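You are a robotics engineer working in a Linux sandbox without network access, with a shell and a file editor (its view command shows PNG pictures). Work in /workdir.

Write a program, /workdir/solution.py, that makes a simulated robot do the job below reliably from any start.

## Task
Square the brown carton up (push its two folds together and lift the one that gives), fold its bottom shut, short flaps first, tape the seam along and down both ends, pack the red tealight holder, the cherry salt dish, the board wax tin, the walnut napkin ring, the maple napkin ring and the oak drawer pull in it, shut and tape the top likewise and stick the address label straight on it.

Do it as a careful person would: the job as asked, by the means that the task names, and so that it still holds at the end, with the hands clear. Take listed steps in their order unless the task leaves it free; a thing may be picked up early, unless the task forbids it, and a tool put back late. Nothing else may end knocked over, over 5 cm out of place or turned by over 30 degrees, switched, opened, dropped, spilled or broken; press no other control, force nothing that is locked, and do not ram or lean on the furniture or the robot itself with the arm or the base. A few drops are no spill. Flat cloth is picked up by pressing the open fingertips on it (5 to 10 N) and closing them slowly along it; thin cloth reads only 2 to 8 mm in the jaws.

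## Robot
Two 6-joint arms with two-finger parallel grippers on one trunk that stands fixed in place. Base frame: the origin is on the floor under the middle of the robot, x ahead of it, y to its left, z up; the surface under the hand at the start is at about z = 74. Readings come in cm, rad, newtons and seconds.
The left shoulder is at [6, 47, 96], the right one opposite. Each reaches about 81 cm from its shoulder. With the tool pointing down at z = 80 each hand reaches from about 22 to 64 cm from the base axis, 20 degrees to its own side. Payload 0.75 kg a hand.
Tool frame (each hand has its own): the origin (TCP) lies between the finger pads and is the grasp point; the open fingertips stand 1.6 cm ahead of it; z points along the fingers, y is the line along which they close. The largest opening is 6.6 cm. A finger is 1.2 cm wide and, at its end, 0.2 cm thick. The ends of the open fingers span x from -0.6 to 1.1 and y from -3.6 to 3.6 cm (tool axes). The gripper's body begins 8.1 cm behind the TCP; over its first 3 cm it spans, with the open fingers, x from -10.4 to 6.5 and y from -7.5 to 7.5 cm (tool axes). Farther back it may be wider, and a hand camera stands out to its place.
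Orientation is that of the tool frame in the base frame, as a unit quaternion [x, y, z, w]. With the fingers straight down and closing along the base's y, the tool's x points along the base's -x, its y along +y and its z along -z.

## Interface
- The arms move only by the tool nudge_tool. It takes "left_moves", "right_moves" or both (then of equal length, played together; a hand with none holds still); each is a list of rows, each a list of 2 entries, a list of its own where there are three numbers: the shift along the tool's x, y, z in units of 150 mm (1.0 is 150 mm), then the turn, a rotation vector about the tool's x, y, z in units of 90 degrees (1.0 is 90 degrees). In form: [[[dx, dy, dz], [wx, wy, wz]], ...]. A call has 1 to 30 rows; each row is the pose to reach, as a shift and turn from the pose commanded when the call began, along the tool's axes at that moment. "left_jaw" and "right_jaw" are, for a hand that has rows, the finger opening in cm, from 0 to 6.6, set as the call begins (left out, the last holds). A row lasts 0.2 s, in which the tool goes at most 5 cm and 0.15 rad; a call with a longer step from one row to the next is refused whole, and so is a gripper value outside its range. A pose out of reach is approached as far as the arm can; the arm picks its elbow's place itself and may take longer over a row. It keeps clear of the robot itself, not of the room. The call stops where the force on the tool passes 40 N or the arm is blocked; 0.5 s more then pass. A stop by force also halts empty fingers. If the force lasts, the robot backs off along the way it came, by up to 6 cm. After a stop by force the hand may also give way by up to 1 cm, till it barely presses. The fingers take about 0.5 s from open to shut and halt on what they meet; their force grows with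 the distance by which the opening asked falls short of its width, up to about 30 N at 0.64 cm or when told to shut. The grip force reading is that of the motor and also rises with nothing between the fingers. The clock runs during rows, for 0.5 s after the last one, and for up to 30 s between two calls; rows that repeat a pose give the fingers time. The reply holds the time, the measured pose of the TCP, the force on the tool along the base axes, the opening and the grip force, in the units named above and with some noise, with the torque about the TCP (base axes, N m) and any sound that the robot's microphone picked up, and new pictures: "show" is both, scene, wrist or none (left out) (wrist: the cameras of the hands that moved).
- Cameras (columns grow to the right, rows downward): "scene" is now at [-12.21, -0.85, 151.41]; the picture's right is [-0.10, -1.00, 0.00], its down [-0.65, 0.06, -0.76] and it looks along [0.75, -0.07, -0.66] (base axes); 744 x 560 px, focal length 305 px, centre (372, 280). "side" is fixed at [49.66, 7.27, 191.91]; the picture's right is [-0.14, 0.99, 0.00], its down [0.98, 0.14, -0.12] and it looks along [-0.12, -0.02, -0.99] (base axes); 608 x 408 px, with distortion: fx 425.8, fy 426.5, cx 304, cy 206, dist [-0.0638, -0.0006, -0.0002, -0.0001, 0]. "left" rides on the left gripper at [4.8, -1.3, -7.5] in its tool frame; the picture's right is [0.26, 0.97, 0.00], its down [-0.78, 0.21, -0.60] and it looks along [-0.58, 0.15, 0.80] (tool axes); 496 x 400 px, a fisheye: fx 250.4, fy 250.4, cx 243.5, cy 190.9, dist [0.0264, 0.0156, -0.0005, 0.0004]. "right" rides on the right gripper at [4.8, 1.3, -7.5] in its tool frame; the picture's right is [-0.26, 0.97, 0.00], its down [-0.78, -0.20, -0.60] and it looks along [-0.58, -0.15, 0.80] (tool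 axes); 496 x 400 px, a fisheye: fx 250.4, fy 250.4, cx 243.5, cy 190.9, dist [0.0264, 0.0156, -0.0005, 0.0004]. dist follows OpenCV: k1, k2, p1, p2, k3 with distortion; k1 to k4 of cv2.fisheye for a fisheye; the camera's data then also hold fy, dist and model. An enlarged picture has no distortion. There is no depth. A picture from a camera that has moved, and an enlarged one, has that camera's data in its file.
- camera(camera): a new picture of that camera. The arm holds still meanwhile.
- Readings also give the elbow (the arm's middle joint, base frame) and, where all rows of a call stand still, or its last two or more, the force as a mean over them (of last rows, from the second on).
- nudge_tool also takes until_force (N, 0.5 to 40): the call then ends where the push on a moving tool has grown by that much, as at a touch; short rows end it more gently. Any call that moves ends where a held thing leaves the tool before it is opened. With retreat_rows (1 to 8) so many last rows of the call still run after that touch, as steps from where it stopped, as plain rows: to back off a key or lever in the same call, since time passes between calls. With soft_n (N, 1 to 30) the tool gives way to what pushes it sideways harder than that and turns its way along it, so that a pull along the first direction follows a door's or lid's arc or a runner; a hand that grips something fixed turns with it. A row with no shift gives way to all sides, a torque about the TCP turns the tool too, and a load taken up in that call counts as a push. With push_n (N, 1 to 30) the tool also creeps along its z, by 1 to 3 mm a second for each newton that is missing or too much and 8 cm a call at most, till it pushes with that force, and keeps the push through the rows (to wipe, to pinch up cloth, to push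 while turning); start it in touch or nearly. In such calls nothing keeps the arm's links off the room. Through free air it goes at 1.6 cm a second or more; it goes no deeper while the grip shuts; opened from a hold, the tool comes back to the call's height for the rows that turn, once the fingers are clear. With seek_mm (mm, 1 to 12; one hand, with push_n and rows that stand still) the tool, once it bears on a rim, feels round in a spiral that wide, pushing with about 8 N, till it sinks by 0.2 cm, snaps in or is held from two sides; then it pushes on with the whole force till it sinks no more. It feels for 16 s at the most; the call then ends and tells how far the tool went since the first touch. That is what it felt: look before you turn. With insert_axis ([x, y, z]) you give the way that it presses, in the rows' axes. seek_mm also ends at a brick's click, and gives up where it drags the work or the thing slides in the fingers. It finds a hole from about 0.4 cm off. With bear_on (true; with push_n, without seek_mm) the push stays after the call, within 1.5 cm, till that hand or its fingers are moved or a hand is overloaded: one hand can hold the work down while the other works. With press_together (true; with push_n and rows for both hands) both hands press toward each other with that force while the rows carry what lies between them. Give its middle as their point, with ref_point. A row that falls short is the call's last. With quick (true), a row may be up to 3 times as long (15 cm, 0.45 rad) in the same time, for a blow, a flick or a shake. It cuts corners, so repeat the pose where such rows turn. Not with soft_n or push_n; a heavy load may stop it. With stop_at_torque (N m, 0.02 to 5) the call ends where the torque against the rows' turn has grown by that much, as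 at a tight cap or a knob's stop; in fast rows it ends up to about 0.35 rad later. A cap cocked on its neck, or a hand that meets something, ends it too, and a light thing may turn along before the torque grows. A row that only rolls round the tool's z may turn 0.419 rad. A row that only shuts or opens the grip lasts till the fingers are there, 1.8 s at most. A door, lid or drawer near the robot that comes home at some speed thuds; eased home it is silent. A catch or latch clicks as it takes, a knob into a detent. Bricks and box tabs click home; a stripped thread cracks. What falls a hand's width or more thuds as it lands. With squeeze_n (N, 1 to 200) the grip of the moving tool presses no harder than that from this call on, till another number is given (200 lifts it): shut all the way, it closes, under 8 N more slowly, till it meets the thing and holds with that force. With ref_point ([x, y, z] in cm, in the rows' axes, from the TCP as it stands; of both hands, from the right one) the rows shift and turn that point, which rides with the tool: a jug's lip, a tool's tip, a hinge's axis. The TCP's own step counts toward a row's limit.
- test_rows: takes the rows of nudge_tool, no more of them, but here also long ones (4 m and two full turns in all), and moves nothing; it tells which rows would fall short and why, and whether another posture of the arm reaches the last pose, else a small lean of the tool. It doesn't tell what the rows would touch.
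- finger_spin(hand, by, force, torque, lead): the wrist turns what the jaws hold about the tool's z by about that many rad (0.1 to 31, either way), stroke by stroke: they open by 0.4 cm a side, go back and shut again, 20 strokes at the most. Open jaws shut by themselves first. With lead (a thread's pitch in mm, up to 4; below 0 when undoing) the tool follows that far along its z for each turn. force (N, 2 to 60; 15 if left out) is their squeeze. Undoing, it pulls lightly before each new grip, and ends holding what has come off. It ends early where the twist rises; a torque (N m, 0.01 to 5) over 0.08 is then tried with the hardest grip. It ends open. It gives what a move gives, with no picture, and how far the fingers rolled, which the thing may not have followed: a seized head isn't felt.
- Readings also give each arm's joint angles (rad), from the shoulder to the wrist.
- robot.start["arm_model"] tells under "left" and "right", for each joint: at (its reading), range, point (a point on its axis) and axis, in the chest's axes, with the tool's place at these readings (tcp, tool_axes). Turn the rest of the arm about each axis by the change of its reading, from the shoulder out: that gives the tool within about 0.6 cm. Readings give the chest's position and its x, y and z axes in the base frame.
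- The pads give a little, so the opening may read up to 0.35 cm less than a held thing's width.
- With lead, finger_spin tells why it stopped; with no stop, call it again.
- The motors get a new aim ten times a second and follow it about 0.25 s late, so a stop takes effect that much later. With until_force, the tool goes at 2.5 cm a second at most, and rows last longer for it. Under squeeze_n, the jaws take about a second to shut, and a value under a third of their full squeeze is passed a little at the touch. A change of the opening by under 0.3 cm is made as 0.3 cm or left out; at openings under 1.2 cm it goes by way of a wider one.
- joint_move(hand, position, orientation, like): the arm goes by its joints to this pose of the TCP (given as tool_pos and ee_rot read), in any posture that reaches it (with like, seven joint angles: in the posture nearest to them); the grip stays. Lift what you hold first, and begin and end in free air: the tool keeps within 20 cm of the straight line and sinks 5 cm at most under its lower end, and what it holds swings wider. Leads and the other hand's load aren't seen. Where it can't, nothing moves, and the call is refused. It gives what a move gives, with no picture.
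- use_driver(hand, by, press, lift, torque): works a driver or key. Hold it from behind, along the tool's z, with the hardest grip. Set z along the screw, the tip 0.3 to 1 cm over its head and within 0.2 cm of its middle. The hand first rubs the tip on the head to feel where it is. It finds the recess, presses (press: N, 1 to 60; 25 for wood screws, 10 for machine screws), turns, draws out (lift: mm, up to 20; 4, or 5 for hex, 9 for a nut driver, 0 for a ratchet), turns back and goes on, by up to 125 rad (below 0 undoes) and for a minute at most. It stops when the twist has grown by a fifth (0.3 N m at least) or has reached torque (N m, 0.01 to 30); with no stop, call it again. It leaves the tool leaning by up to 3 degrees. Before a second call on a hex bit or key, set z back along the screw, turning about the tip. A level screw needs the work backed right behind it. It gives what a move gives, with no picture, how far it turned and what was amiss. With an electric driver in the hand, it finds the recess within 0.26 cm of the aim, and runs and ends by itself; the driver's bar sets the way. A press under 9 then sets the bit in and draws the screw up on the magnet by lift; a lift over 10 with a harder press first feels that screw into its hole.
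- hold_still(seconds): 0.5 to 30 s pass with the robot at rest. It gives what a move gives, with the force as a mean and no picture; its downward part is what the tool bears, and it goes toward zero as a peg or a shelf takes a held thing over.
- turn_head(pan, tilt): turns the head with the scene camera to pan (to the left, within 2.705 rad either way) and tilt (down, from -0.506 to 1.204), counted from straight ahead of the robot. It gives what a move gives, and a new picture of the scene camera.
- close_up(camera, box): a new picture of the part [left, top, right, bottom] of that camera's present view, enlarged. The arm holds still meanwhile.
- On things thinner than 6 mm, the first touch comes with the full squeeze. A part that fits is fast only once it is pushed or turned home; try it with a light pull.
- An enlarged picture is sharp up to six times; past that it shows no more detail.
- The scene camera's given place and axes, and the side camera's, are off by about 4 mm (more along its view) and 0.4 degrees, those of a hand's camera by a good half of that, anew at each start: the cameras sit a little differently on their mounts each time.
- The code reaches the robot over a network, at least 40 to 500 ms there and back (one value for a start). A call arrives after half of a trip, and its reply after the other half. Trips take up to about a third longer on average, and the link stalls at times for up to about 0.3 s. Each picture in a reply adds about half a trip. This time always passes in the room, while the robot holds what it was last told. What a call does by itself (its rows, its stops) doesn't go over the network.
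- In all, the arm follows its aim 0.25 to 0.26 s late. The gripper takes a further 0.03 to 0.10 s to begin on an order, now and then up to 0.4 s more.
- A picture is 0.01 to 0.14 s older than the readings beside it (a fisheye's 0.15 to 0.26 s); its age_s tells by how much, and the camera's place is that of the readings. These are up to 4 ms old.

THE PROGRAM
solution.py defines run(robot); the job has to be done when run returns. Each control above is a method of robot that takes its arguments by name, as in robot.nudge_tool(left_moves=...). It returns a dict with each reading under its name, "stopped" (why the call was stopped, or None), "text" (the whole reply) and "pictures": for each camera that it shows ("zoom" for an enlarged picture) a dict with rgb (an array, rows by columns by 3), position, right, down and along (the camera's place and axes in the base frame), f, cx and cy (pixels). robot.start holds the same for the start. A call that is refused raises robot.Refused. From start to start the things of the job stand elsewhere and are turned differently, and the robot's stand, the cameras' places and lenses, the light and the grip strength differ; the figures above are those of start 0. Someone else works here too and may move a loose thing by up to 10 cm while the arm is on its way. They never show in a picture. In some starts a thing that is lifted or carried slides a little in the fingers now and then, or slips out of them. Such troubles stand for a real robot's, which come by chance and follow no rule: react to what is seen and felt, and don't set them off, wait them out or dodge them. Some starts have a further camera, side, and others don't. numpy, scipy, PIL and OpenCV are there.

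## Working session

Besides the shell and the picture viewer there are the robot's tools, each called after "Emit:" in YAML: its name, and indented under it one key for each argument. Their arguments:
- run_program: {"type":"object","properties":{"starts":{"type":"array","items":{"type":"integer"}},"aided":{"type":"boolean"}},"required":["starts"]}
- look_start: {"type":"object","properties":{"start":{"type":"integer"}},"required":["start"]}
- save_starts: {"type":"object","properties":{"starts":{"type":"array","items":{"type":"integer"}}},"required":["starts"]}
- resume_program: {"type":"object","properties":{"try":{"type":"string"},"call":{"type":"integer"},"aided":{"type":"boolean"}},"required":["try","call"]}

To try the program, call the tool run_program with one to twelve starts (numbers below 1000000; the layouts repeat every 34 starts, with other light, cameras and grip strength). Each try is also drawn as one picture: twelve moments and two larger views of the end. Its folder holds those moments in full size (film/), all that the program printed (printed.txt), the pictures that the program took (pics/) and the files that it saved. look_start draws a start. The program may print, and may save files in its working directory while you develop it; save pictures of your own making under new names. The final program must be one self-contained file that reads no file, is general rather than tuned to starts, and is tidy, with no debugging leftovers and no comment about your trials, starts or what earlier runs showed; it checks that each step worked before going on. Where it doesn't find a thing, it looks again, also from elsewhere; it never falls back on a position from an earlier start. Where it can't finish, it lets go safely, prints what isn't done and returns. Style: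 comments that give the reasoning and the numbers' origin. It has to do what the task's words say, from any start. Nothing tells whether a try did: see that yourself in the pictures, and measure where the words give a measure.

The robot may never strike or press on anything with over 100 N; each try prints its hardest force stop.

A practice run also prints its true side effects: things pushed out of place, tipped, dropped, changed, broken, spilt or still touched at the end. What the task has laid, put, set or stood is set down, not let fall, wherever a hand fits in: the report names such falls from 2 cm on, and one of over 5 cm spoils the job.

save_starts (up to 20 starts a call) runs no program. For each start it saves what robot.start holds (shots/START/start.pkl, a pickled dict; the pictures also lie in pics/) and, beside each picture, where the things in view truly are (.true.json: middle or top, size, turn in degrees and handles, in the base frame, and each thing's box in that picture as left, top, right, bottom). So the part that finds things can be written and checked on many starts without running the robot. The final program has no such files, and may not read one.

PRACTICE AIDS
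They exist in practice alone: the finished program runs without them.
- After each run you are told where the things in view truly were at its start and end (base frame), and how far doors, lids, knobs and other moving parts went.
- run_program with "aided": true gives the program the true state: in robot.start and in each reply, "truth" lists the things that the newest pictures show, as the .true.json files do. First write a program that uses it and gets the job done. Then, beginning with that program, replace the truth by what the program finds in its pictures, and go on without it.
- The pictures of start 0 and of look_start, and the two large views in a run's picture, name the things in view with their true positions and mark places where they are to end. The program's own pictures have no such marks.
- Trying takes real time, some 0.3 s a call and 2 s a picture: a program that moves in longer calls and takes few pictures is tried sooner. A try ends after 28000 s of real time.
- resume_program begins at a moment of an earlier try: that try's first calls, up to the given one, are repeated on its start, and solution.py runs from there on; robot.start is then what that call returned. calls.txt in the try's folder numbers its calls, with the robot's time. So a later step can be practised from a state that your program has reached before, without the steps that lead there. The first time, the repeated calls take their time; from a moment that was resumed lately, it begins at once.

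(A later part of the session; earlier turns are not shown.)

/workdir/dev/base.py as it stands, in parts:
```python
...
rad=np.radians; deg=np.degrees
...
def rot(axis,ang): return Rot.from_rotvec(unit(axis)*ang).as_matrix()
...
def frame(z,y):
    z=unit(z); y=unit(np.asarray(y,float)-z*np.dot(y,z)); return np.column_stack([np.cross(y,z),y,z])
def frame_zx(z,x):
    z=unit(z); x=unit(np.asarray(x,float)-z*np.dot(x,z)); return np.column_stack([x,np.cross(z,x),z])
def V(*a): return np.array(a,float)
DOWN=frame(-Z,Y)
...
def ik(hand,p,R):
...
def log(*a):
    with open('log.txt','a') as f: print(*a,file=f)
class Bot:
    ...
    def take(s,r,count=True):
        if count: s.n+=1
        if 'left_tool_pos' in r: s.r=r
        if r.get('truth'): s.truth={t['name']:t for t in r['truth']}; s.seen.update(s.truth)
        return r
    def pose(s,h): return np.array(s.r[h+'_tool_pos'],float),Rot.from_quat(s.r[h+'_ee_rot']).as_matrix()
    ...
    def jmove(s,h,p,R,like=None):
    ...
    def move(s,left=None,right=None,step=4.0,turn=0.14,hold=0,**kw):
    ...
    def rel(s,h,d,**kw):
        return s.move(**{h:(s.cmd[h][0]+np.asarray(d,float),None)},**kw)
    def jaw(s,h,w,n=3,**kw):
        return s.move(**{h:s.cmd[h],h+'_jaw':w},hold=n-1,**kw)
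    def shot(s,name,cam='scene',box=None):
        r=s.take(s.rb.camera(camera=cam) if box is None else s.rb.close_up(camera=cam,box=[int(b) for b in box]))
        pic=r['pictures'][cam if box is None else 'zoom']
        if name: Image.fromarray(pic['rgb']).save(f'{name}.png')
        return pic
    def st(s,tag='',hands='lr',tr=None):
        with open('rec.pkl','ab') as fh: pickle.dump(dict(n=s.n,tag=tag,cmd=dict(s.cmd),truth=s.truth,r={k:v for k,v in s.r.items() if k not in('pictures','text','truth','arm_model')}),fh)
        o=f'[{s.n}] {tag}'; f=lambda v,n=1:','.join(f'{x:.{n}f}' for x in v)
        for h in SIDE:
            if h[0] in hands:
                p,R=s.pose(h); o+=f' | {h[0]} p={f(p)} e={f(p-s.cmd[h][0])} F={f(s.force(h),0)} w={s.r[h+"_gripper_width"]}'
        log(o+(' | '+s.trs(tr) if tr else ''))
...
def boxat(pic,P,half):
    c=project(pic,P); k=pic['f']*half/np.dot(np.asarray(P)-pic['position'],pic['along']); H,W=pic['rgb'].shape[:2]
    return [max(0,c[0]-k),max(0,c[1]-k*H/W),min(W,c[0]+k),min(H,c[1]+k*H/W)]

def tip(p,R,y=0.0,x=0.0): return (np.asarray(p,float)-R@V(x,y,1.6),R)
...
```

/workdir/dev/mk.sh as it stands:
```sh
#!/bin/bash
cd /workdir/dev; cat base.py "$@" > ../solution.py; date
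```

```bash
cd /workdir; dev/L 220 | tail -n +9; python3 dev/util.py 3 480 'a0.png' 'a1*.png' s.png
```

```text
[6]   sq | l p=37.1,30.1,75.7 e=1.7,3.1,0.1 F=-6,24,17 w=0.0 | r p=39.4,-9.5,75.5 e=3.7,-3.8,-0.6 F=-1,-21,8 w=0.0 | C [37.4, 18.7, 74.2] yaw -90 tilt 0 lw=2
[7]   up | l p=37.2,30.0,75.7 e=1.8,3.1,0.1 F=-3,22,13 w=0.0 | r p=38.8,-9.1,78.2 e=3.1,-4.0,-2.1 F=-0,-18,-1 w=0.0 | C [37.6, 18.6, 74.2] yaw -89 tilt 0 lw=11
[8]   arc 30 | l p=37.1,30.1,75.7 e=1.2,1.9,-0.1 F=2,12,3 w=0.0 | r p=38.8,-7.1,83.2 e=2.3,-2.5,-1.2 F=-0,-12,2 w=0.0 | C [37.5, 18.6, 74.2] yaw -89 tilt 0 lw=30
[9]   arc 68 | l p=37.4,16.6,76.7 e=1.0,2.1,-0.6 F=-3,10,2 w=0.0 | r p=38.1,-12.4,90.4 e=1.1,-1.0,-0.0 F=-1,-7,6 w=0.0 | C [37.7, 5.1, 74.2] yaw -92 tilt 0 lw=66
[10]   arc 88 | l p=37.4,15.8,77.7 e=1.0,0.7,0.0 F=1,4,1 w=0.0 | r p=37.7,-6.4,91.9 e=0.8,-0.4,0.6 F=-2,-5,5 w=0.0 | C [37.7, 3.4, 74.2] yaw -93 tilt 0 lw=94
[12]   push | l p=37.3,15.9,77.5 e=0.9,0.8,-0.1 F=2,4,-0 w=0.0 | r p=37.6,-3.9,91.5 e=0.7,0.8,0.3 F=1,-1,15 w=0.0 | C [37.5, 2.9, 74.2] yaw -93 tilt 0 lw=104
[13]   left away | l p=35.6,39.0,91.0 e=-0.4,-0.1,-0.6 F=-1,0,-3 w=0.0 | r p=37.6,-3.6,91.5 e=0.7,1.1,0.2 F=1,2,16 w=0.0 | C [37.5, 2.9, 74.2] yaw -93 tilt 0
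[15]   arc 110 | l p=35.6,39.0,91.1 e=-0.3,-0.1,-0.5 F=-1,-0,-2 w=0.0 | r p=37.3,0.1,89.1 e=0.0,0.7,-1.2 F=-4,-3,3 w=0.0 | C [36.9, 1.3, 74.2] yaw -93 tilt 0
[17]   arc 130 | l p=35.7,39.0,91.2 e=-0.3,-0.1,-0.4 F=-0,-1,-2 w=0.0 | r p=38.8,4.2,86.8 e=1.3,1.0,-0.8 F=-6,-12,17 w=0.0 | C [38.4, 4.3, 74.2] yaw -92 tilt 0
[19]   arc 145 | l p=35.7,39.0,91.2 e=-0.2,-0.1,-0.4 F=1,-0,-3 w=0.0 | r p=39.3,6.4,86.4 e=1.8,0.4,2.0 F=-6,-12,20 w=0.0 | C [39.0, 6.8, 74.2] yaw -92 tilt 0
[21]   back 110 | l p=35.8,39.0,91.3 e=-0.2,-0.1,-0.4 F=1,0,-2 w=0.0 | r p=37.7,-1.3,90.2 e=0.0,0.3,-1.6 F=4,6,-0 w=0.0 | C [38.8, 7.2, 74.2] yaw -93 tilt 0
[22]   back 90 | l p=35.8,39.0,91.3 e=-0.2,-0.1,-0.3 F=0,-0,-1 w=0.0 | r p=37.9,-6.8,91.4 e=0.1,0.3,-1.4 F=4,4,-0 w=0.0 | C [38.8, 7.2, 74.2] yaw -93 tilt 0
[23] rel | l p=35.8,39.0,91.3 e=-0.1,-0.1,-0.3 F=0,-0,-0 w=0.0 | r p=37.9,-9.6,96.5 e=0.1,0.5,-1.3 F=3,3,-0 w=0.0 | C [38.8, 7.2, 74.2] yaw -93 tilt 0
[24] rel | l p=35.9,39.0,91.5 e=-0.1,-0.1,-0.1 F=1,-1,0 w=0.0 | r p=37.7,-9.7,96.7 e=-0.1,0.3,-1.1 F=1,1,-0 w=0.0 | C [38.8, 7.2, 74.2] yaw -93 tilt 0
6
```

View /tmp/m.png

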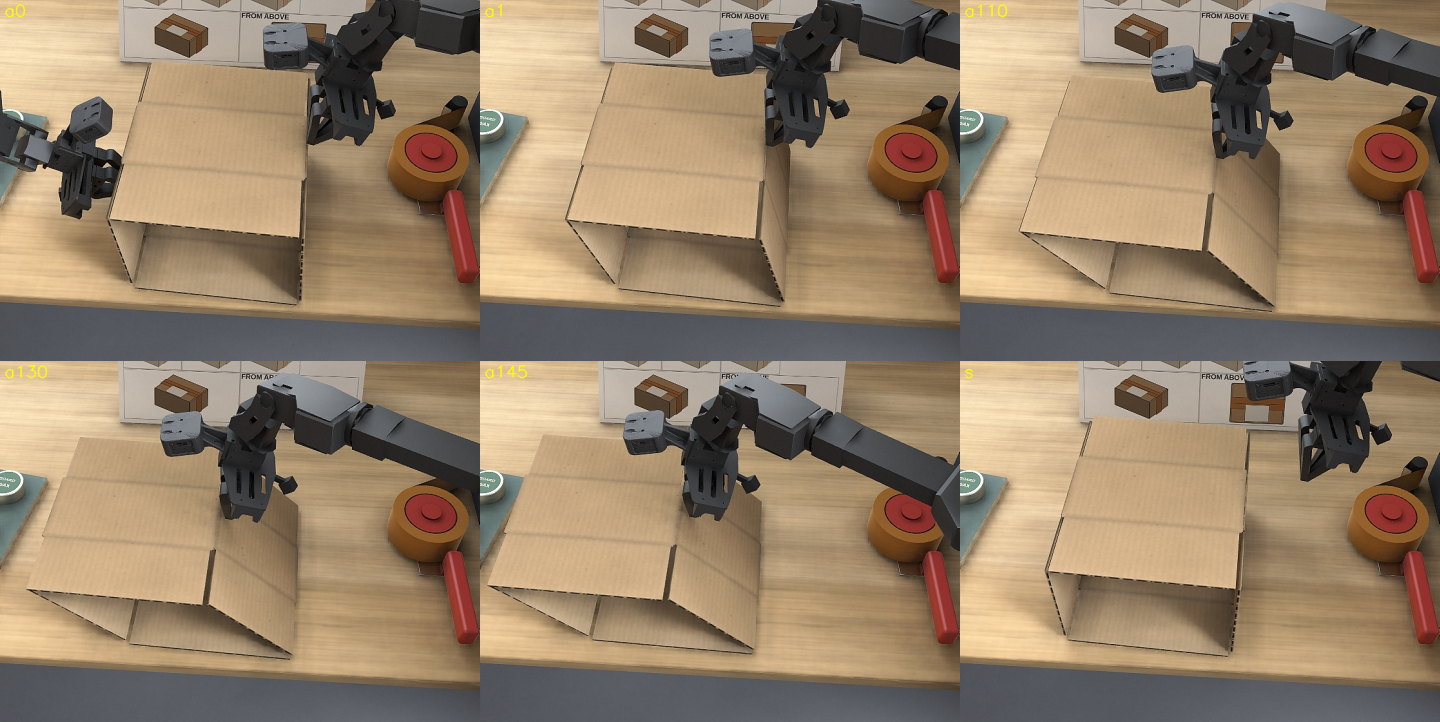

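```bash
cd /workdir/dev
cat > e6.py <<'E'
def box(b):
    c=b.seen['brown carton']; a=rad(c['yaw']); u=V(np.cos(a),np.sin(a),0); v=np.cross(Z,u)
    return V(*c['centre']),u,v
def run(robot):
    b=Bot(robot)
    sc=b.shot(None); c,u,v=box(b); bx=boxat(sc,c+8*Z-5*v,26)
    b.move(left=[(b.cmd['left'][0]-4*u+1*Z,None),(b.cmd['left'][0]-14*u+24*Z,DOWN)],right=[(b.cmd['right'][0]+3*u+1*Z,None),(b.cmd['right'][0]+3*u+6*Z,None)],step=1); b.shot(None); b.st('free',tr='all')
    c,u,v=box(b)
    RR=frame_zx(-Z*np.cos(0.6)-u*np.sin(0.6),u)
    b.move(right=tip(c+8*u+2*v+19*Z,RR)); b.rel('right',-5*Z,until_force=8); b.rel('right',-0.3*Z); b.st('hold','r')
    H=c-5.05*v+16.3*Z-6*u
    def P(a,r=6.0):
        t=rad(np.interp(a,[0,90,130],[15,40,65])); a=rad(a)
        return tip(H+r*(-v*np.cos(a)-Z*np.sin(a))+0.3*(Z*np.cos(a)-v*np.sin(a)),frame_zx(-Z*np.cos(t)+v*np.sin(t),-v))
    b.move(left=P(-30)); b.st('l','l',tr='all')
    for top in (45,90,110,130):
        b.move(left=[P(a) for a in range(0,top+1,15)]+[P(top)],step=1,hold=2); b.st(f'to {top}','l',tr='bB lw')
        b.shot(f'f{top:03d}','scene',bx)
        b.move(left=[P(a) for a in range(top,-16,-15)],step=1); b.st(f'back','l',tr='bB lw')
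    b.take(b.rb.hold_still(seconds=20)); b.st('wait','l',tr='all')
E
./mk.sh e6.py; sed -n 9,12p ../runs/027_start27/calls.txt | cut -c1-150
```

```text
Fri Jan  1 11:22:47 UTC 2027
9 21.6 s nudge_tool
10 23.5 s nudge_tool
11 23.8 s close_up
12 26.8 s nudge_tool
```

Emit:
resume_program:
  try: "027_start27"
  call: 10
  aided: true

```text
start 27: the program ran to its end; ended at 93 s after 21 calls; force stops 0; side effects: none; picture: runs/028_start27/film.png
truly, at the start (base frame, cm): brown carton middle [37.0, 18.4, 74.2], turned -89.0 degrees; red tealight holder middle [51.9, 47.2, 76.9], turned -100.0 degrees; brown carton inside top [32.6, 18.3, 82.3], turned -89.0 degrees; cherry salt dish middle [33.2, 41.6, 76.7], turned -100.0 degrees; board wax tin middle [50.4, 38.6, 76.3], turned -100.0 degrees; walnut napkin ring middle [34.8, 50.3, 76.7], turned -100.0 degrees; maple napkin ring middle [41.8, 40.1, 76.7], turned -100.0 degrees; oak drawer pull middle [43.4, 48.7, 76.9], turned -100.0 degrees; address label middle [49.7, -41.0, 81.5], turned -90.0 degrees; brown carton back bottom flap middle [28.3, 2.2, 75.1], turned to 0.0 degrees (shut 90.0, open 0.0); brown carton back wall middle [37.4, 2.4, 75.1], turned to 178.0 degrees (shut 90.0, open 0.0); brown carton back top flap middle [46.5, 2.6, 75.1], turned to 0.0 degrees (shut 90.0, open 0.0); brown carton front bottom flap middle [27.9, 18.2, 74.2], turned to 0.0 degrees (shut 90.0, open 0.0); brown carton left bottom flap middle [28.2, 21.2, 74.8], turned to 0.0 degrees (shut 90.0, open 0.0); brown carton left wall middle [37.0, 21.4, 74.8], turned to 2.0 degrees (shut 90.0, open 0.0); brown carton front top flap middle [46.2, 18.6, 74.2], turned to 0.0 degrees (shut 90.0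, open 0.0)
truly, at the end (base frame, cm): brown carton middle [37.6, 8.8, 74.2], turned -93.0 degrees; red tealight holder middle [51.9, 47.2, 76.9], turned -100.0 degrees; brown carton inside top [33.2, 9.0, 82.3], turned -93.0 degrees; cherry salt dish middle [33.2, 41.6, 76.7], turned -100.0 degrees; board wax tin middle [50.4, 38.6, 76.3], turned -100.0 degrees; walnut napkin ring middle [34.8, 50.3, 76.7], turned -100.0 degrees; maple napkin ring middle [41.8, 40.1, 76.7], turned -100.0 degrees; oak drawer pull middle [43.4, 48.7, 76.9], turned -100.0 degrees; address label middle [49.7, -41.0, 81.5], turned -90.0 degrees; brown carton back wall middle [37.0, -4.6, 83.3], turned to 146.9 degrees (shut 90.0, open 0.0); brown carton back top flap middle [46.1, -5.0, 83.3], turned to -0.0 degrees (shut 90.0, open 0.0); brown carton back bottom flap middle [27.9, -4.2, 83.3], turned to -0.0 degrees (shut 90.0, open 0.0); brown carton right wall middle [36.8, -9.0, 78.6], turned to 33.1 degrees (shut 90.0, open 0.0); brown carton left bottom flap middle [29.1, 13.6, 78.9], turned to -0.0 degrees (shut 90.0, open 0.0); brown carton right top flap middle [45.5, -9.4, 78.6], turned to -0.0 degrees (shut 90.0, open 0.0); brown carton right bottom flap middle [28.1, -8.6, 78.6], turned to -0.0 degrees (shut 90.0, open 0.0)
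truly, parts that move: brown carton back bottom flap turns from 90 (shut) to 0 (open) degrees: 0 at the start, 0 to 0 on the way, -0 at the end; brown carton back wall turns from 90 (shut) to 0 (open) degrees: 178 at the start, 85.9 to 178 on the way, 146.9 at the end; brown carton back top flap turns from 90 (shut) to 0 (open) degrees: 0 at the start, 0 to 0 on the way, -0 at the end; brown carton front bottom flap turns from 90 (shut) to 0 (open) degrees: 0 at the start, 0 to 0 on the way, 0 at the end; brown carton left bottom flap turns from 90 (shut) to 0 (open) degrees: 0 at the start, 0 to 0 on the way, -0 at the end; brown carton left wall turns from 90 (shut) to 0 (open) degrees: 2 at the start, 2 to 94.1 on the way, 33.1 at the end; brown carton front top flap turns from 90 (shut) to 0 (open) degrees: 0 at the start, 0 to 0 on the way, 0 at the end; brown carton left top flap turns from 90 (shut) to 0 (open) degrees: 0 at the start, 0 to 0 on the way, -0 at the end
```

```bash
cd /workdir; dev/L 260; python3 dev/util.py 2 480 'f[01]*.png'
```

```text
runs/028_start27
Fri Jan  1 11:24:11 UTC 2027
[4] free | l p=37.2,29.3,101.2 e=-0.9,-0.6,-0.4 F=-3,1,-2 w=0.0 | r p=36.8,-8.9,96.0 e=-0.8,0.4,-1.9 F=-0,0,-2 w=0.0 | C [37.6, 8.8, 74.2] yaw -93 tilt 0 bB=-0 bT=-0 bw=147 lB=-0 lw=33 rB=-0
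[7] hold | r p=38.5,0.4,89.0 e=-0.7,0.6,-0.2 F=0,1,2 w=0.0
[8] l | l p=26.5,15.1,95.5 e=-0.9,-0.2,0.2 F=0,-1,1 w=0.0 | C [37.6, 8.8, 74.2] yaw -93 tilt 0 bB=-0 bT=-0 bw=147 lB=-0 lT=-0 lw=33 rB=-0
[9] to 45 | l p=27.0,15.0,88.0 e=-0.7,-0.3,0.2 F=0,0,1 w=0.0 | C [37.6, 8.8, 74.2] yaw -93 tilt 0 bB=-0 lw=33
[11] back | l p=25.6,15.4,92.8 e=-1.1,0.0,-1.1 F=1,-0,-2 w=0.0 | C [37.6, 8.8, 74.2] yaw -93 tilt 0 bB=-0 lw=33
[12] to 90 | l p=30.7,14.6,85.9 e=-0.8,-0.5,0.2 F=-0,-0,1 w=0.0 | C [37.6, 8.8, 74.2] yaw -93 tilt 0 bB=-0 lw=33
[14] back | l p=25.6,15.4,92.8 e=-1.2,0.0,-1.0 F=1,0,-2 w=0.0 | C [37.6, 8.8, 74.2] yaw -93 tilt 0 bB=-0 lw=33
[15] to 110 | l p=32.7,14.4,85.8 e=-0.7,-0.6,0.1 F=1,-1,0 w=0.0 | C [37.6, 8.8, 74.2] yaw -93 tilt 0 bB=-0 lw=33
[17] back | l p=25.4,15.3,92.4 e=-1.2,-0.0,-1.0 F=0,-0,-2 w=0.0 | C [37.6, 8.8, 74.2] yaw -93 tilt 0 bB=-0
[18] to 130 | l p=34.3,14.4,86.6 e=-0.7,-0.5,0.2 F=0,-1,1 w=0.0 | C [37.6, 8.8, 74.2] yaw -93 tilt 0 bB=-0 lw=33
[20] back | l p=25.4,15.5,91.8 e=-1.1,0.1,-1.0 F=0,-0,-3 w=0.0 | C [37.6, 8.8, 74.2] yaw -93 tilt 0 bB=-0
[21] wait | l p=25.5,15.3,92.3 e=-1.0,-0.1,-0.6 F=-0,-2,-1 w=0.0 | C [37.6, 8.8, 74.2] yaw -93 tilt 0 bB=-0 bT=-0 bw=147 lB=-0 rB=-0 rT=-0 rw=33
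4
```

```bash
cd /workdir/dev; sed -i 's/^    sc=b.shot(None); c,u,v=box(b); bx=.*/    b.take(b.rb.hold_still(seconds=10))\n&; b.st("held",tr="all")/; s/^    c,u,v=box(b)$/    c,u,v=box(b)\n    if abs(b.seen["brown carton back wall"]["now"]-90)>10: return/' e6.py; ./mk.sh e6.py
```

```text
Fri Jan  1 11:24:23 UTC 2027
```

Emit:
resume_program:
  try: "027_start27"
  call: 10
  aided: true

```text
start 27: the program ran to its end; ended at 43 s after 5 calls; force stops 0; side effects: none; picture: runs/029_start27/film.png
truly, at the start (base frame, cm): brown carton middle [37.0, 18.4, 74.2], turned -89.0 degrees; red tealight holder middle [51.9, 47.2, 76.9], turned -100.0 degrees; brown carton inside top [32.6, 18.3, 82.3], turned -89.0 degrees; cherry salt dish middle [33.2, 41.6, 76.7], turned -100.0 degrees; board wax tin middle [50.4, 38.6, 76.3], turned -100.0 degrees; walnut napkin ring middle [34.8, 50.3, 76.7], turned -100.0 degrees; maple napkin ring middle [41.8, 40.1, 76.7], turned -100.0 degrees; oak drawer pull middle [43.4, 48.7, 76.9], turned -100.0 degrees; address label middle [49.7, -41.0, 81.5], turned -90.0 degrees; brown carton back bottom flap middle [28.3, 2.2, 75.1], turned to 0.0 degrees (shut 90.0, open 0.0); brown carton back wall middle [37.4, 2.4, 75.1], turned to 178.0 degrees (shut 90.0, open 0.0); brown carton back top flap middle [46.5, 2.6, 75.1], turned to 0.0 degrees (shut 90.0, open 0.0); brown carton front bottom flap middle [27.9, 18.2, 74.2], turned to 0.0 degrees (shut 90.0, open 0.0); brown carton left bottom flap middle [28.2, 21.2, 74.8], turned to 0.0 degrees (shut 90.0, open 0.0); brown carton left wall middle [37.0, 21.4, 74.8], turned to 2.0 degrees (shut 90.0, open 0.0); brown carton front top flap middle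 [46.2, 18.6, 74.2], turned to 0.0 degrees (shut 90.0, open 0.0)
truly, at the end (base frame, cm): brown carton middle [37.7, 6.7, 74.2], turned -93.0 degrees; red tealight holder middle [51.9, 47.2, 76.9], turned -100.0 degrees; brown carton inside top [33.3, 7.0, 82.3], turned -93.0 degrees; cherry salt dish middle [33.2, 41.6, 76.7], turned -100.0 degrees; board wax tin middle [50.4, 38.6, 76.3], turned -100.0 degrees; walnut napkin ring middle [34.8, 50.3, 76.7], turned -100.0 degrees; maple napkin ring middle [41.8, 40.1, 76.7], turned -100.0 degrees; oak drawer pull middle [43.4, 48.7, 76.9], turned -100.0 degrees; address label middle [49.7, -41.0, 81.5], turned -90.0 degrees; brown carton back wall middle [37.1, -5.1, 85.3], turned to 137.8 degrees (shut 90.0, open 0.0); brown carton back top flap middle [46.3, -5.5, 85.3], turned to -0.0 degrees (shut 90.0, open 0.0); brown carton back bottom flap middle [28.0, -4.6, 85.3], turned to 0.0 degrees (shut 90.0, open 0.0); brown carton right wall middle [36.9, -10.3, 79.6], turned to 42.2 degrees (shut 90.0, open 0.0); brown carton right top flap middle [45.6, -10.7, 79.6], turned to -0.0 degrees (shut 90.0, open 0.0); brown carton right bottom flap middle [28.1, -9.9, 79.6], turned to -0.0 degrees (shut 90.0, open 0.0); red tape gun middle [43.0, -27.0, 76.9], turned 0.0 degrees
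truly, parts that move: brown carton back bottom flap turns from 90 (shut) to 0 (open) degrees: 0 at the start, 0 to 0 on the way, 0 at the end; brown carton back wall turns from 90 (shut) to 0 (open) degrees: 178 at the start, 85.2 to 178 on the way, 137.8 at the end; brown carton back top flap turns from 90 (shut) to 0 (open) degrees: 0 at the start, 0 to 0 on the way, -0 at the end; brown carton front bottom flap turns from 90 (shut) to 0 (open) degrees: 0 at the start, 0 to 0 on the way, 0 at the end; brown carton left bottom flap turns from 90 (shut) to 0 (open) degrees: 0 at the start, 0 to 0 on the way, -0 at the end; brown carton left wall turns from 90 (shut) to 0 (open) degrees: 2 at the start, 2 to 94.8 on the way, 42.2 at the end; brown carton front top flap turns from 90 (shut) to 0 (open) degrees: 0 at the start, 0 to 0 on the way, 0 at the end; brown carton left top flap turns from 90 (shut) to 0 (open) degrees: -0 at the start, -0 to -0 on the way, -0 at the end
```

```bash
cd /workdir; dev/L 260
```

```text
runs/029_start27
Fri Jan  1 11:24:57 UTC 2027
[2] held | l p=37.1,15.8,77.5 e=-0.2,-0.0,-0.1 F=1,3,0 w=0.0 | r p=37.7,-6.2,91.9 e=-0.0,0.2,-0.0 F=-0,-3,5 w=0.0 | C [37.6, 3.4, 74.2] yaw -93 tilt 0 bT=-0 bw=85 lB=-0 lT=-0 lw=95 rB=-0 rT=-0 rw=95
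[5] free | l p=37.2,29.3,101.3 e=-0.9,-0.5,-0.3 F=-2,2,-2 w=0.0 | r p=36.8,-9.0,96.0 e=-0.8,0.4,-1.9 F=-0,-1,-2 w=0.0 | C [37.7, 6.7, 74.2] yaw -93 tilt 0 bB=0 bT=-0 bw=138 rB=-0 rT=-0 rw=42
```

```bash
cd /workdir/dev
cat > /tmp/ik1.py <<'E'
import sys; sys.path.insert(0,'/workdir/dev')
from base import *
def gp(c,p,psi,be=37,T=(21.5,3.4)):
    e=V(np.cos(rad(psi)),np.sin(rad(psi)),0); p=rad(p)
    a=e*np.cos(p)-Z*np.sin(p); d=-e*np.sin(p)-Z*np.cos(p); w=np.cross(a,d)
    R=frame(w*np.cos(rad(be))+a*np.sin(rad(be)),-d)
    return c-T[0]*a-T[1]*d,R
for be in (37,):
 for top in (92.4,84.4):
  for W in [(35,0),(35,-5),(35,-10),(38,-5),(38,-10),(42,-10)]:
    for psi in (-20,0,20,40):
        e=V(np.cos(rad(psi)),np.sin(rad(psi)),0); c=V(*W,top)
        path=[(c+12.2*e-5*Z,90),(c+12.2*e+Z,90),(c+1.2*Z,65),(c-11*e+1.2*Z,45),(c-12.2*e-5*Z,35),(c-12.2*e-5*Z,55)]
        o=''
        for P,p in path:
            t,R=gp(P,p,psi,be); qs=ik('right',t,R); w=t-20*R[:,2]
            o+=f' {np.linalg.norm(w-V(6,-47,96)):.0f}/'+(f'{abs(qs[0][4]):.2f}' if qs else '----')
        print(be,top,W,psi,o)
E
python3 /tmp/ik1.py
```

```text
37 92.4 (35, 0) -20  53/0.84 56/1.01 48/0.64 50/1.00 48/1.08 47/0.82
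37 92.4 (35, 0) 0  60/1.28 63/---- 46/0.59 39/0.60 35/0.77 37/0.41
37 92.4 (35, 0) 20  67/---- 69/---- 47/0.90 32/0.25 23/0.33 31/0.32
37 92.4 (35, 0) 40  72/---- 75/---- 51/1.31 31/0.99 20/0.85 32/1.02
37 92.4 (35, -5) -20  50/0.86 54/1.02 45/0.59 45/0.99 44/1.09 42/0.81
37 92.4 (35, -5) 0  57/1.24 60/1.45 43/0.61 35/0.62 31/0.81 33/0.40
37 92.4 (35, -5) 20  64/---- 66/---- 45/0.96 29/0.33 19/0.29 28/0.41
37 92.4 (35, -5) 40  69/---- 72/---- 48/1.37 29/1.20 18/1.12 29/1.18
37 92.4 (35, -10) -20  49/0.91 52/1.05 41/0.57 41/1.00 39/1.11 38/0.80
37 92.4 (35, -10) 0  55/1.25 58/1.41 40/0.66 32/0.66 26/0.87 30/0.42
37 92.4 (35, -10) 20  61/---- 64/---- 42/1.05 26/0.46 16/0.29 25/0.56
37 92.4 (35, -10) 40  67/---- 69/---- 46/1.45 28/1.47 17/1.52 28/1.39
37 92.4 (38, -5) -20  53/0.92 56/1.08 46/0.57 45/0.92 43/1.02 42/0.73
37 92.4 (38, -5) 0  60/1.35 62/---- 45/0.64 35/0.52 30/0.72 33/0.32
37 92.4 (38, -5) 20  66/---- 69/---- 46/1.01 29/0.40 20/0.17 29/0.50
37 92.4 (38, -5) 40  72/---- 74/---- 50/1.42 31/1.26 20/1.19 31/1.23
37 92.4 (38, -10) -20  51/0.96 54/1.11 42/0.55 41/0.92 38/1.04 38/0.72
37 92.4 (38, -10) 0  58/1.33 61/1.57 42/0.70 32/0.54 26/0.76 30/0.31
37 92.4 (38, -10) 20  64/---- 66/---- 44/1.10 27/0.57 16/0.02 26/0.67
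37 92.4 (38, -10) 40  69/---- 71/---- 48/1.49 30/1.49 19/1.49 30/1.41
37 92.4 (42, -10) -20  54/1.04 57/1.20 44/0.54 41/0.81 38/0.95 38/0.62
37 92.4 (42, -10) 0  61/---- 64/---- 44/0.76 32/0.39 25/0.61 30/0.22
37 92.4 (42, -10) 20  67/---- 70/---- 46/1.15 28/0.70 17/0.36 28/0.78
37 92.4 (42, -10) 40  72/---- 75/---- 51/1.55 32/1.51 22/1.48 33/1.44
37 84.4 (35, 0) -20  50/0.66 52/0.79 44/0.42 46/0.91 47/1.05 44/0.73
37 84.4 (35, 0) 0  57/1.06 59/1.21 42/0.35 35/0.53 33/0.82 34/0.35
37 84.4 (35, 0) 20  64/---- 66/---- 43/0.74 27/0.08 20/0.66 27/0.25
37 84.4 (35, 0) 40  70/---- 72/---- 47/1.16 26/0.90 16/0.93 27/0.92
37 84.4 (35, -5) -20  47/0.70 50/0.82 40/0.36 42/0.91 42/1.06 39/0.73
37 84.4 (35, -5) 0  54/1.06 57/1.19 38/0.38 31/0.55 28/0.88 29/0.35
37 84.4 (35, -5) 20  61/---- 63/---- 40/0.81 23/0.10 15/0.67 23/0.31
37 84.4 (35, -5) 40  67/---- 69/---- 44/1.23 23/1.09 13/1.09 24/1.06
37 84.4 (35, -10) -20  45/0.76 48/0.87 36/0.32 37/0.92 37/1.09 34/0.73
37 84.4 (35, -10) 0  52/1.09 54/1.21 35/0.45 26/0.58 23/0.93 25/0.35
37 84.4 (35, -10) 20  59/1.47 61/---- 37/0.90 20/0.23 11/0.61 19/0.43
37 84.4 (35, -10) 40  64/---- 66/---- 41/1.31 22/1.35 12/1.34 22/1.24
37 84.4 (38, -5) -20  50/0.75 52/0.87 41/0.33 41/0.84 41/1.01 39/0.66
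37 84.4 (38, -5) 0  57/1.14 59/1.29 40/0.43 30/0.45 27/0.82 29/0.26
37 84.4 (38, -5) 20  64/---- 65/---- 42/0.86 23/0.25 15/0.64 24/0.43
37 84.4 (38, -5) 40  69/---- 71/---- 46/1.28 25/1.15 15/1.14 27/1.11
37 84.4 (38, -10) -20  48/0.80 50/0.92 37/0.28 37/0.85 36/1.03 34/0.65
37 84.4 (38, -10) 0  55/1.16 57/1.28 37/0.50 26/0.45 22/0.87 25/0.24
37 84.4 (38, -10) 20  61/---- 63/---- 39/0.95 20/0.40 11/0.57 21/0.56
37 84.4 (38, -10) 40  67/---- 68/---- 44/1.35 24/1.36 14/1.34 25/1.27
37 84.4 (42, -10) -20  51/0.87 53/0.99 39/0.28 37/0.74 36/0.96 34/0.55
37 84.4 (42, -10) 0  58/1.27 60/1.45 39/0.57 27/0.29 22/0.78 26/0.13
37 84.4 (42, -10) 20  65/---- 67/---- 42/1.01 22/0.59 12/0.67 23/0.69
37 84.4 (42, -10) 40  70/---- 72/---- 47/1.41 27/1.38 18/1.34 28/1.30
```

```bash
cd /workdir/dev; cat > e7.py <<'E'
def box(b):
    c=b.seen['brown carton']; a=rad(c['yaw']); u=V(np.cos(a),np.sin(a),0); v=np.cross(Z,u)
    return V(*c['centre']),u,v
def run(robot):
    b=Bot(robot)
    sc=b.shot(None); c,u,v=box(b); bx=boxat(sc,V(36,2,88),30)
    b.jmove('right',V(30,-25,105),DOWN)
    be=rad(30); t=rad(12)
    zt=(v*np.cos(be)+u*np.sin(be)); R0=frame(zt,Z); 
    cands=[]
    for s in (1,-1):
        R=rot(np.cross(Z,v),t)@frame(zt,s*Z); cands.append(R); 
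    G=c+16.3*Z-10.3*v
    W=V(37,-3,74); psi=rad(-25); e=V(np.cos(psi),np.sin(psi),0)
    M0=np.column_stack([u,v,Z]); M1=np.column_stack([e,-Z,np.cross(e,-Z)]); T=M1@M0.T
    G1=W+8.15*M1[:,2]+(13.05+10.3)*Z
    for R in cands: log([q for q in ik('left',G,R)],[q for q in ik('left',G1,T@rot(np.cross(Z,v),-t)@R)],R[:,0])
    R=cands[0]; R1=T@rot(np.cross(Z,v),-t)@R
    b.jaw('left',5,n=1)
    b.jmove('left',G-7*R[:,2]+2*Z,R); b.st('pre','l',tr='bB lw')
    b.move(left=(G-7*R[:,2],R)); b.shot('t0','left')
    b.move(left=(G+0.3*Z,R),step=2); b.st('in','l',tr='bB lw')
    b.jaw('left',0,n=5); b.st('grip','l',tr='bB lw')
    b.shot('t1','scene',bx)
    b.move(left=(G+8*Z,R),step=1.5); b.st('lift','l',tr='bB lw')
    b.shot('t2','scene',bx)
    b.move(left=(G1+4*Z,R1),step=2,turn=0.1); b.st('turned','l',tr='bB lw')
    b.shot('t3','scene',bx)
    b.move(left=(G1-0.3*Z,R1),until_force=5); b.st('down','l',tr='all')
    b.jaw('left',4); b.st('open','l',tr='all')
    b.move(left=(G1-6*R1[:,2],R1))
    b.move(left=(G1-6*R1[:,2]+V(-5,20,2),R1))
    b.shot('t4','scene',bx); b.st('end','l',tr='all')
    for k,t in b.truth.items():
        if 'carton' in k: log({a:x for a,x in t.items() if a in('name','centre','pivot','axis','top','yaw')})
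E
./mk.sh e7.py
```

```text
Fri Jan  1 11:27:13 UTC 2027
```

Emit:
resume_program:
  try: "027_start27"
  call: 25
  aided: true

```text
start 27: the program ran to its end; ended at 95 s after 18 calls; force stops 0; side effects: none; picture: runs/030_start27/film.png
truly, at the start (base frame, cm): brown carton middle [37.0, 18.4, 74.2], turned -89.0 degrees; red tealight holder middle [51.9, 47.2, 76.9], turned -100.0 degrees; brown carton inside top [32.6, 18.3, 82.3], turned -89.0 degrees; cherry salt dish middle [33.2, 41.6, 76.7], turned -100.0 degrees; board wax tin middle [50.4, 38.6, 76.3], turned -100.0 degrees; walnut napkin ring middle [34.8, 50.3, 76.7], turned -100.0 degrees; maple napkin ring middle [41.8, 40.1, 76.7], turned -100.0 degrees; oak drawer pull middle [43.4, 48.7, 76.9], turned -100.0 degrees; address label middle [49.7, -41.0, 81.5], turned -90.0 degrees; brown carton back bottom flap middle [28.3, 2.2, 75.1], turned to 0.0 degrees (shut 90.0, open 0.0); brown carton back wall middle [37.4, 2.4, 75.1], turned to 178.0 degrees (shut 90.0, open 0.0); brown carton back top flap middle [46.5, 2.6, 75.1], turned to 0.0 degrees (shut 90.0, open 0.0); brown carton front bottom flap middle [27.9, 18.2, 74.2], turned to 0.0 degrees (shut 90.0, open 0.0); brown carton left bottom flap middle [28.2, 21.2, 74.8], turned to 0.0 degrees (shut 90.0, open 0.0); brown carton left wall middle [37.0, 21.4, 74.8], turned to 2.0 degrees (shut 90.0, open 0.0); brown carton front top flap middle [46.2, 18.6, 74.2], turned to 0.0 degrees (shut 90.0, open 0.0)
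truly, at the end (base frame, cm): brown carton middle [42.7, 6.2, 74.2], turned -105.0 degrees; red tealight holder middle [51.9, 47.2, 76.9], turned -100.0 degrees; brown carton inside top [38.4, 7.3, 82.3], turned -105.0 degrees; cherry salt dish middle [33.2, 41.6, 76.7], turned -100.0 degrees; board wax tin middle [50.4, 38.6, 76.3], turned -100.0 degrees; walnut napkin ring middle [34.8, 50.3, 76.7], turned -100.0 degrees; maple napkin ring middle [41.8, 40.1, 76.7], turned -100.0 degrees; oak drawer pull middle [43.4, 48.7, 76.9], turned -100.0 degrees; address label middle [49.7, -41.0, 81.5], turned -90.0 degrees; brown carton left bottom flap middle [36.0, 14.8, 81.1], turned to 0.6 degrees (shut 90.0, open 0.0); brown carton left wall middle [44.5, 12.6, 81.1], turned to 55.5 degrees (shut 90.0, open 0.0); brown carton right wall middle [38.6, -9.0, 80.9], turned to 55.5 degrees (shut 90.0, open 0.0); brown carton right bottom flap middle [30.2, -6.7, 80.8], turned to -1.1 degrees (shut 90.0, open 0.0); brown carton back wall middle [40.4, -2.5, 87.7], turned to 124.5 degrees (shut 90.0, open 0.0); brown carton back bottom flap middle [31.6, -0.2, 87.6], turned to 1.5 degrees (shut 90.0, open 0.0); red tape gun middle [43.0, -27.0, 76.9], turned 0.0 degrees
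truly, parts that move: brown carton back bottom flap turns from 90 (shut) to 0 (open) degrees: 0 at the start, 0 to 9.9 on the way, 1.5 at the end; brown carton back wall turns from 90 (shut) to 0 (open) degrees: 178 at the start, 45 to 178 on the way, 124.5 at the end; brown carton back top flap turns from 90 (shut) to 0 (open) degrees: 0 at the start, 0 to 0 on the way, 0 at the end; brown carton front bottom flap turns from 90 (shut) to 0 (open) degrees: 0 at the start, 0 to 1.3 on the way, 1.3 at the end; brown carton left bottom flap turns from 90 (shut) to 0 (open) degrees: 0 at the start, 0 to 0.6 on the way, 0.6 at the end; brown carton left wall turns from 90 (shut) to 0 (open) degrees: 2 at the start, 2 to 104.3 on the way, 55.5 at the end; brown carton front top flap turns from 90 (shut) to 0 (open) degrees: 0 at the start, 0 to 0.1 on the way, 0.1 at the end; brown carton left top flap turns from 90 (shut) to 0 (open) degrees: -0 at the start, -0 to -0 on the way, -0 at the end
```

```bash
cd /workdir; dev/L 230; python3 dev/util.py 3 480 't?.png'
```

```text
runs/030_start27
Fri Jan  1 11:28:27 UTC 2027
[array([ 1.36,  0.39,  2.34, -2.26,  1.1 ,  1.35]), array([ 1.36,  0.39,  2.34,  0.88, -1.1 , -1.79])] [array([ 0.99,  0.38,  1.42, -0.34,  0.91,  0.7 ]), array([ 0.99,  0.38,  1.42,  2.8 , -0.91, -2.44])] [ 0.53  0.84 -0.1 ]
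[array([ 1.36,  0.39,  2.34, -2.26,  1.1 , -1.79]), array([ 1.36,  0.39,  2.34,  0.88, -1.1 ,  1.35])] [array([ 0.99,  0.38,  1.42, -0.34,  0.91, -2.44]), array([ 0.99,  0.38,  1.42,  2.8 , -0.91,  0.7 ])] [-0.53 -0.84  0.1 ]
[4] pre | l p=22.9,11.6,93.6 e=0.2,0.0,-0.2 F=1,-0,2 w=4.97 | C [38.2, 7.1, 74.2] yaw -89 tilt 0 bB=0 lw=75
[7] in | l p=28.3,8.2,90.3 e=-0.2,0.4,-0.5 F=-2,3,2 w=4.97 | C [42.7, 6.2, 74.2] yaw -105 tilt 0 bB=3 lw=52
[8] grip | l p=28.4,8.1,90.2 e=-0.1,0.4,-0.6 F=-0,2,1 w=0.0 | C [42.7, 6.2, 74.2] yaw -105 tilt 0 bB=2 lw=56
[10] lift | l p=28.4,8.1,97.0 e=-0.1,0.3,-1.5 F=0,0,-4 w=0.0 | C [42.7, 6.2, 74.2] yaw -105 tilt 0 bB=2 lw=56
[12] turned | l p=40.3,4.7,100.4 e=-0.2,0.3,-0.9 F=-2,4,-1 w=0.0 | C [42.7, 6.2, 74.2] yaw -105 tilt 0 bB=2 lw=56
[14] down | l p=40.4,4.4,96.7 e=-0.1,0.0,-0.4 F=1,-0,2 w=0.0 | C [42.7, 6.2, 74.2] yaw -105 tilt 0 bB=2 bT=0 bw=124 lB=1 lT=-0 lw=56 rB=-1 rw=56
[15] open | l p=40.4,4.5,96.6 e=-0.1,0.1,-0.4 F=0,0,1 w=4.0 | C [42.7, 6.2, 74.2] yaw -105 tilt 0 bB=2 bT=0 bw=124 lB=1 lT=-0 lw=56 rB=-1 rw=56
[18] end | l p=32.8,25.4,104.0 e=0.1,-0.2,-0.5 F=3,-1,1 w=4.0 | C [42.7, 6.2, 74.2] yaw -105 tilt 0 bB=2 bw=124 lB=1 lw=56 rB=-1 rT=-0 rw=56
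{'name': 'brown carton', 'centre': [42.7, 6.2, 74.2], 'yaw': -105.0}
{'name': 'brown carton left bottom flap', 'centre': [36.0, 14.8, 81.1], 'axis': [-0.15, -0.55, 0.82], 'pivot': [40.0, 13.8, 81.1]}
{'name': 'brown carton left wall', 'centre': [44.5, 12.6, 81.1], 'axis': [-0.97, 0.26, 0.0], 'pivot': [43.3, 8.1, 87.6]}
{'name': 'brown carton right wall', 'centre': [38.6, -9.0, 80.9], 'axis': [-0.97, 0.26, 0.0], 'pivot': [39.9, -4.4, 74.3]}
{'name': 'brown carton right bottom flap', 'centre': [30.2, -6.7, 80.8], 'axis': [0.15, 0.55, -0.82], 'pivot': [34.1, -7.7, 80.8]}
{'name': 'brown carton back wall', 'centre': [40.4, -2.5, 87.7], 'axis': [-0.97, 0.26, 0.0], 'pivot': [37.5, -13.2, 87.5]}
{'name': 'brown carton back bottom flap', 'centre': [31.6, -0.2, 87.6], 'axis': [-0.26, -0.97, 0.0], 'pivot': [35.5, -1.2, 87.7]}
{'name': 'brown carton right top flap', 'centre': [47.1, -11.2, 80.8], 'axis': [-0.15, -0.55, 0.82], 'pivot': [43.2, -10.2, 80.8]}
5
```

View /tmp/m.png

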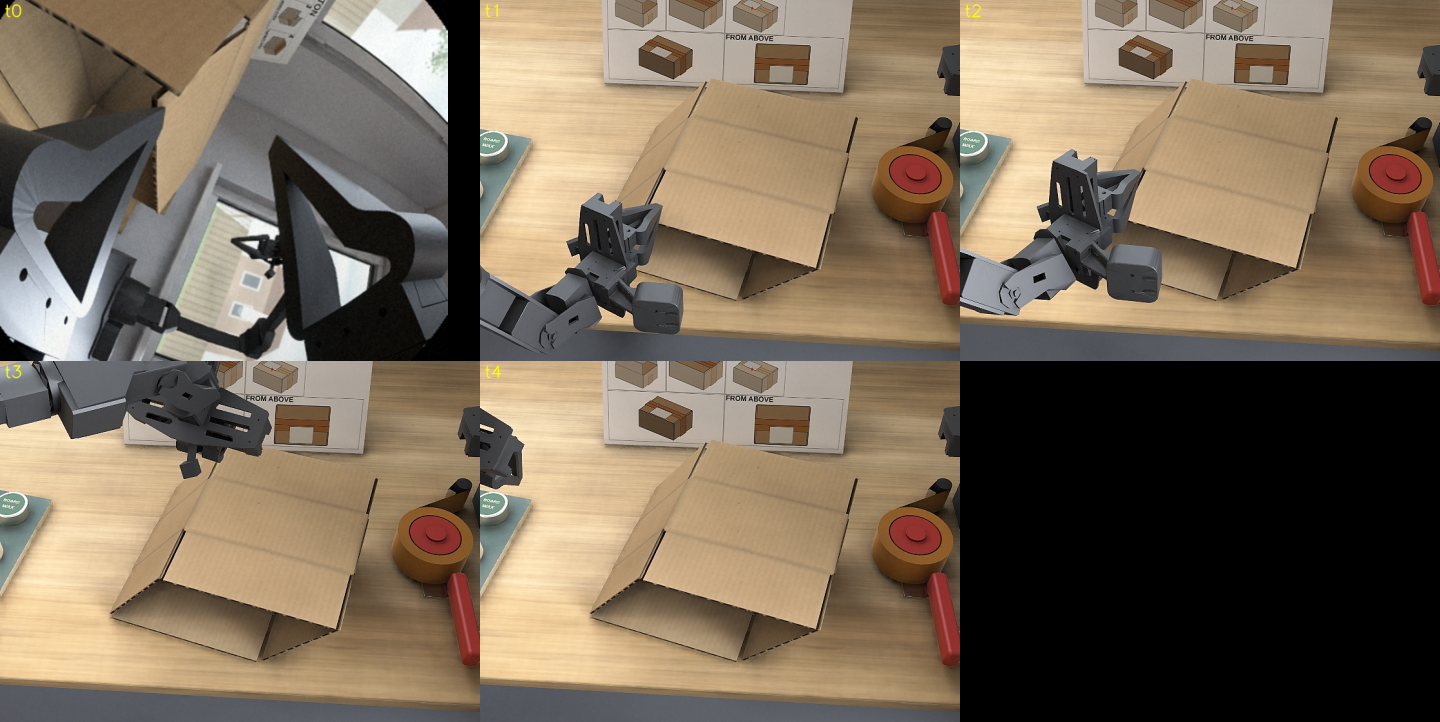

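```bash
cd /workdir/dev; cat > e8.py <<'E'
def box(b):
    c=b.seen['brown carton']; a=rad(c['yaw']); u=V(np.cos(a),np.sin(a),0); v=np.cross(Z,u)
    return V(*c['centre']),u,v
def run(robot):
    b=Bot(robot)
    b.take(b.rb.hold_still(seconds=25))
    sc=b.shot(None); c,u,v=box(b); bx=boxat(sc,V(36,2,88),30); b.st('held','r',tr='bw')
    p0=b.pose('right')[0]
    def arc(th): return p0+16*(u*np.cos(rad(th))+Z*np.sin(rad(th)))-16*(u*np.cos(rad(135))+Z*np.sin(rad(135)))
    for th in (125,115,105,100,95,90,85):
        b.move(right=(arc(th)+1.3*Z,None),step=0.5); b.st(f'{th}','r',tr='bw')
    b.rel('right',6*Z); b.st('up','r',tr='bw')
    b.take(b.rb.hold_still(seconds=20)); b.st('wait','r',tr='bw')
    # push from the left at the top while the right hand blocks the foot
    c,u,v=box(b)
    RR=frame_zx(-Z*np.cos(0.9)-u*np.sin(0.9),u); RL=frame_zx(-Z*np.cos(1.2)+u*np.sin(1.2),-u)
    b.move(right=[tip(c+17*u+20*Z,RR),tip(c+17*u+4*Z,RR),tip(c+11.3*u+3*Z,RR)],left=[tip(c-18*u+20*Z,RL),tip(c-18*u+14*Z,RL),tip(c-18*u+14*Z,RL)]); b.st('set',tr='bw')
    for d in (0,2,4,6):
        b.move(left=tip(c+(d-11)*u+14*Z,RL),step=1); b.st(f'push {d}','l',tr='bw')
        b.move(left=tip(c-15*u+14*Z,RL),step=1); b.st(f'   back','l',tr='bw')
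E
./mk.sh e8.py
```

```text
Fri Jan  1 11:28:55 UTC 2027
```

Emit:
resume_program:
  try: "027_start27"
  call: 19
  aided: true

```text
start 27: the program ran to its end; ended at 120 s after 20 calls; force stops 0; side effects: carton right is still touched; picture: runs/031_start27/film.png
truly, at the start (base frame, cm): brown carton middle [37.0, 18.4, 74.2], turned -89.0 degrees; red tealight holder middle [51.9, 47.2, 76.9], turned -100.0 degrees; brown carton inside top [32.6, 18.3, 82.3], turned -89.0 degrees; cherry salt dish middle [33.2, 41.6, 76.7], turned -100.0 degrees; board wax tin middle [50.4, 38.6, 76.3], turned -100.0 degrees; walnut napkin ring middle [34.8, 50.3, 76.7], turned -100.0 degrees; maple napkin ring middle [41.8, 40.1, 76.7], turned -100.0 degrees; oak drawer pull middle [43.4, 48.7, 76.9], turned -100.0 degrees; address label middle [49.7, -41.0, 81.5], turned -90.0 degrees; brown carton back bottom flap middle [28.3, 2.2, 75.1], turned to 0.0 degrees (shut 90.0, open 0.0); brown carton back wall middle [37.4, 2.4, 75.1], turned to 178.0 degrees (shut 90.0, open 0.0); brown carton back top flap middle [46.5, 2.6, 75.1], turned to 0.0 degrees (shut 90.0, open 0.0); brown carton front bottom flap middle [27.9, 18.2, 74.2], turned to 0.0 degrees (shut 90.0, open 0.0); brown carton left bottom flap middle [28.2, 21.2, 74.8], turned to 0.0 degrees (shut 90.0, open 0.0); brown carton left wall middle [37.0, 21.4, 74.8], turned to 2.0 degrees (shut 90.0, open 0.0); brown carton front top flap middle [46.2, 18.6, 74.2], turned to 0.0 degrees (shut 90.0, open 0.0)
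truly, at the end (base frame, cm): brown carton middle [38.8, 8.3, 74.2], turned -94.0 degrees; red tealight holder middle [51.9, 47.2, 76.9], turned -100.0 degrees; cherry salt dish middle [33.2, 41.6, 76.7], turned -100.0 degrees; board wax tin middle [50.4, 38.6, 76.3], turned -100.0 degrees; walnut napkin ring middle [34.8, 50.3, 76.7], turned -100.0 degrees; maple napkin ring middle [41.8, 40.1, 76.7], turned -100.0 degrees; oak drawer pull middle [43.4, 48.7, 76.9], turned -100.0 degrees; address label middle [49.7, -41.0, 81.5], turned -90.0 degrees; brown carton right wall middle [37.8, -5.9, 81.7], turned to 67.4 degrees (shut 90.0, open 0.0); brown carton right bottom flap middle [29.1, -5.2, 81.7], turned to -0.0 degrees (shut 90.0, open 0.0); brown carton right top flap middle [46.5, -6.5, 81.7], turned to -0.0 degrees (shut 90.0, open 0.0); brown carton left wall middle [39.4, 16.4, 81.8], turned to 67.4 degrees (shut 90.0, open 0.0); brown carton left top flap middle [48.2, 15.7, 81.8], turned to -0.0 degrees (shut 90.0, open 0.0); brown carton back wall middle [38.4, 2.2, 89.3], turned to 112.6 degrees (shut 90.0, open 0.0); brown carton left bottom flap middle [30.7, 17.0, 81.8], turned to -0.0 degrees (shut 90.0, open 0.0); brown carton back bottom flap middle [29.3, 2.9, 89.3], turned to 0.0 degrees (shut 90.0, open 0.0)
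truly, parts that move: brown carton back bottom flap turns from 90 (shut) to 0 (open) degrees: 0 at the start, 0 to 0 on the way, 0 at the end; brown carton back wall turns from 90 (shut) to 0 (open) degrees: 178 at the start, 45 to 178 on the way, 112.6 at the end; brown carton back top flap turns from 90 (shut) to 0 (open) degrees: 0 at the start, 0 to 0 on the way, 0 at the end; brown carton front bottom flap turns from 90 (shut) to 0 (open) degrees: 0 at the start, 0 to 0 on the way, 0 at the end; brown carton left bottom flap turns from 90 (shut) to 0 (open) degrees: 0 at the start, 0 to 0 on the way, -0 at the end; brown carton left wall turns from 90 (shut) to 0 (open) degrees: 2 at the start, 2 to 104.3 on the way, 67.4 at the end; brown carton front top flap turns from 90 (shut) to 0 (open) degrees: 0 at the start, 0 to 0.1 on the way, 0.1 at the end; brown carton left top flap turns from 90 (shut) to 0 (open) degrees: -0 at the start, -0 to -0 on the way, -0 at the end
```

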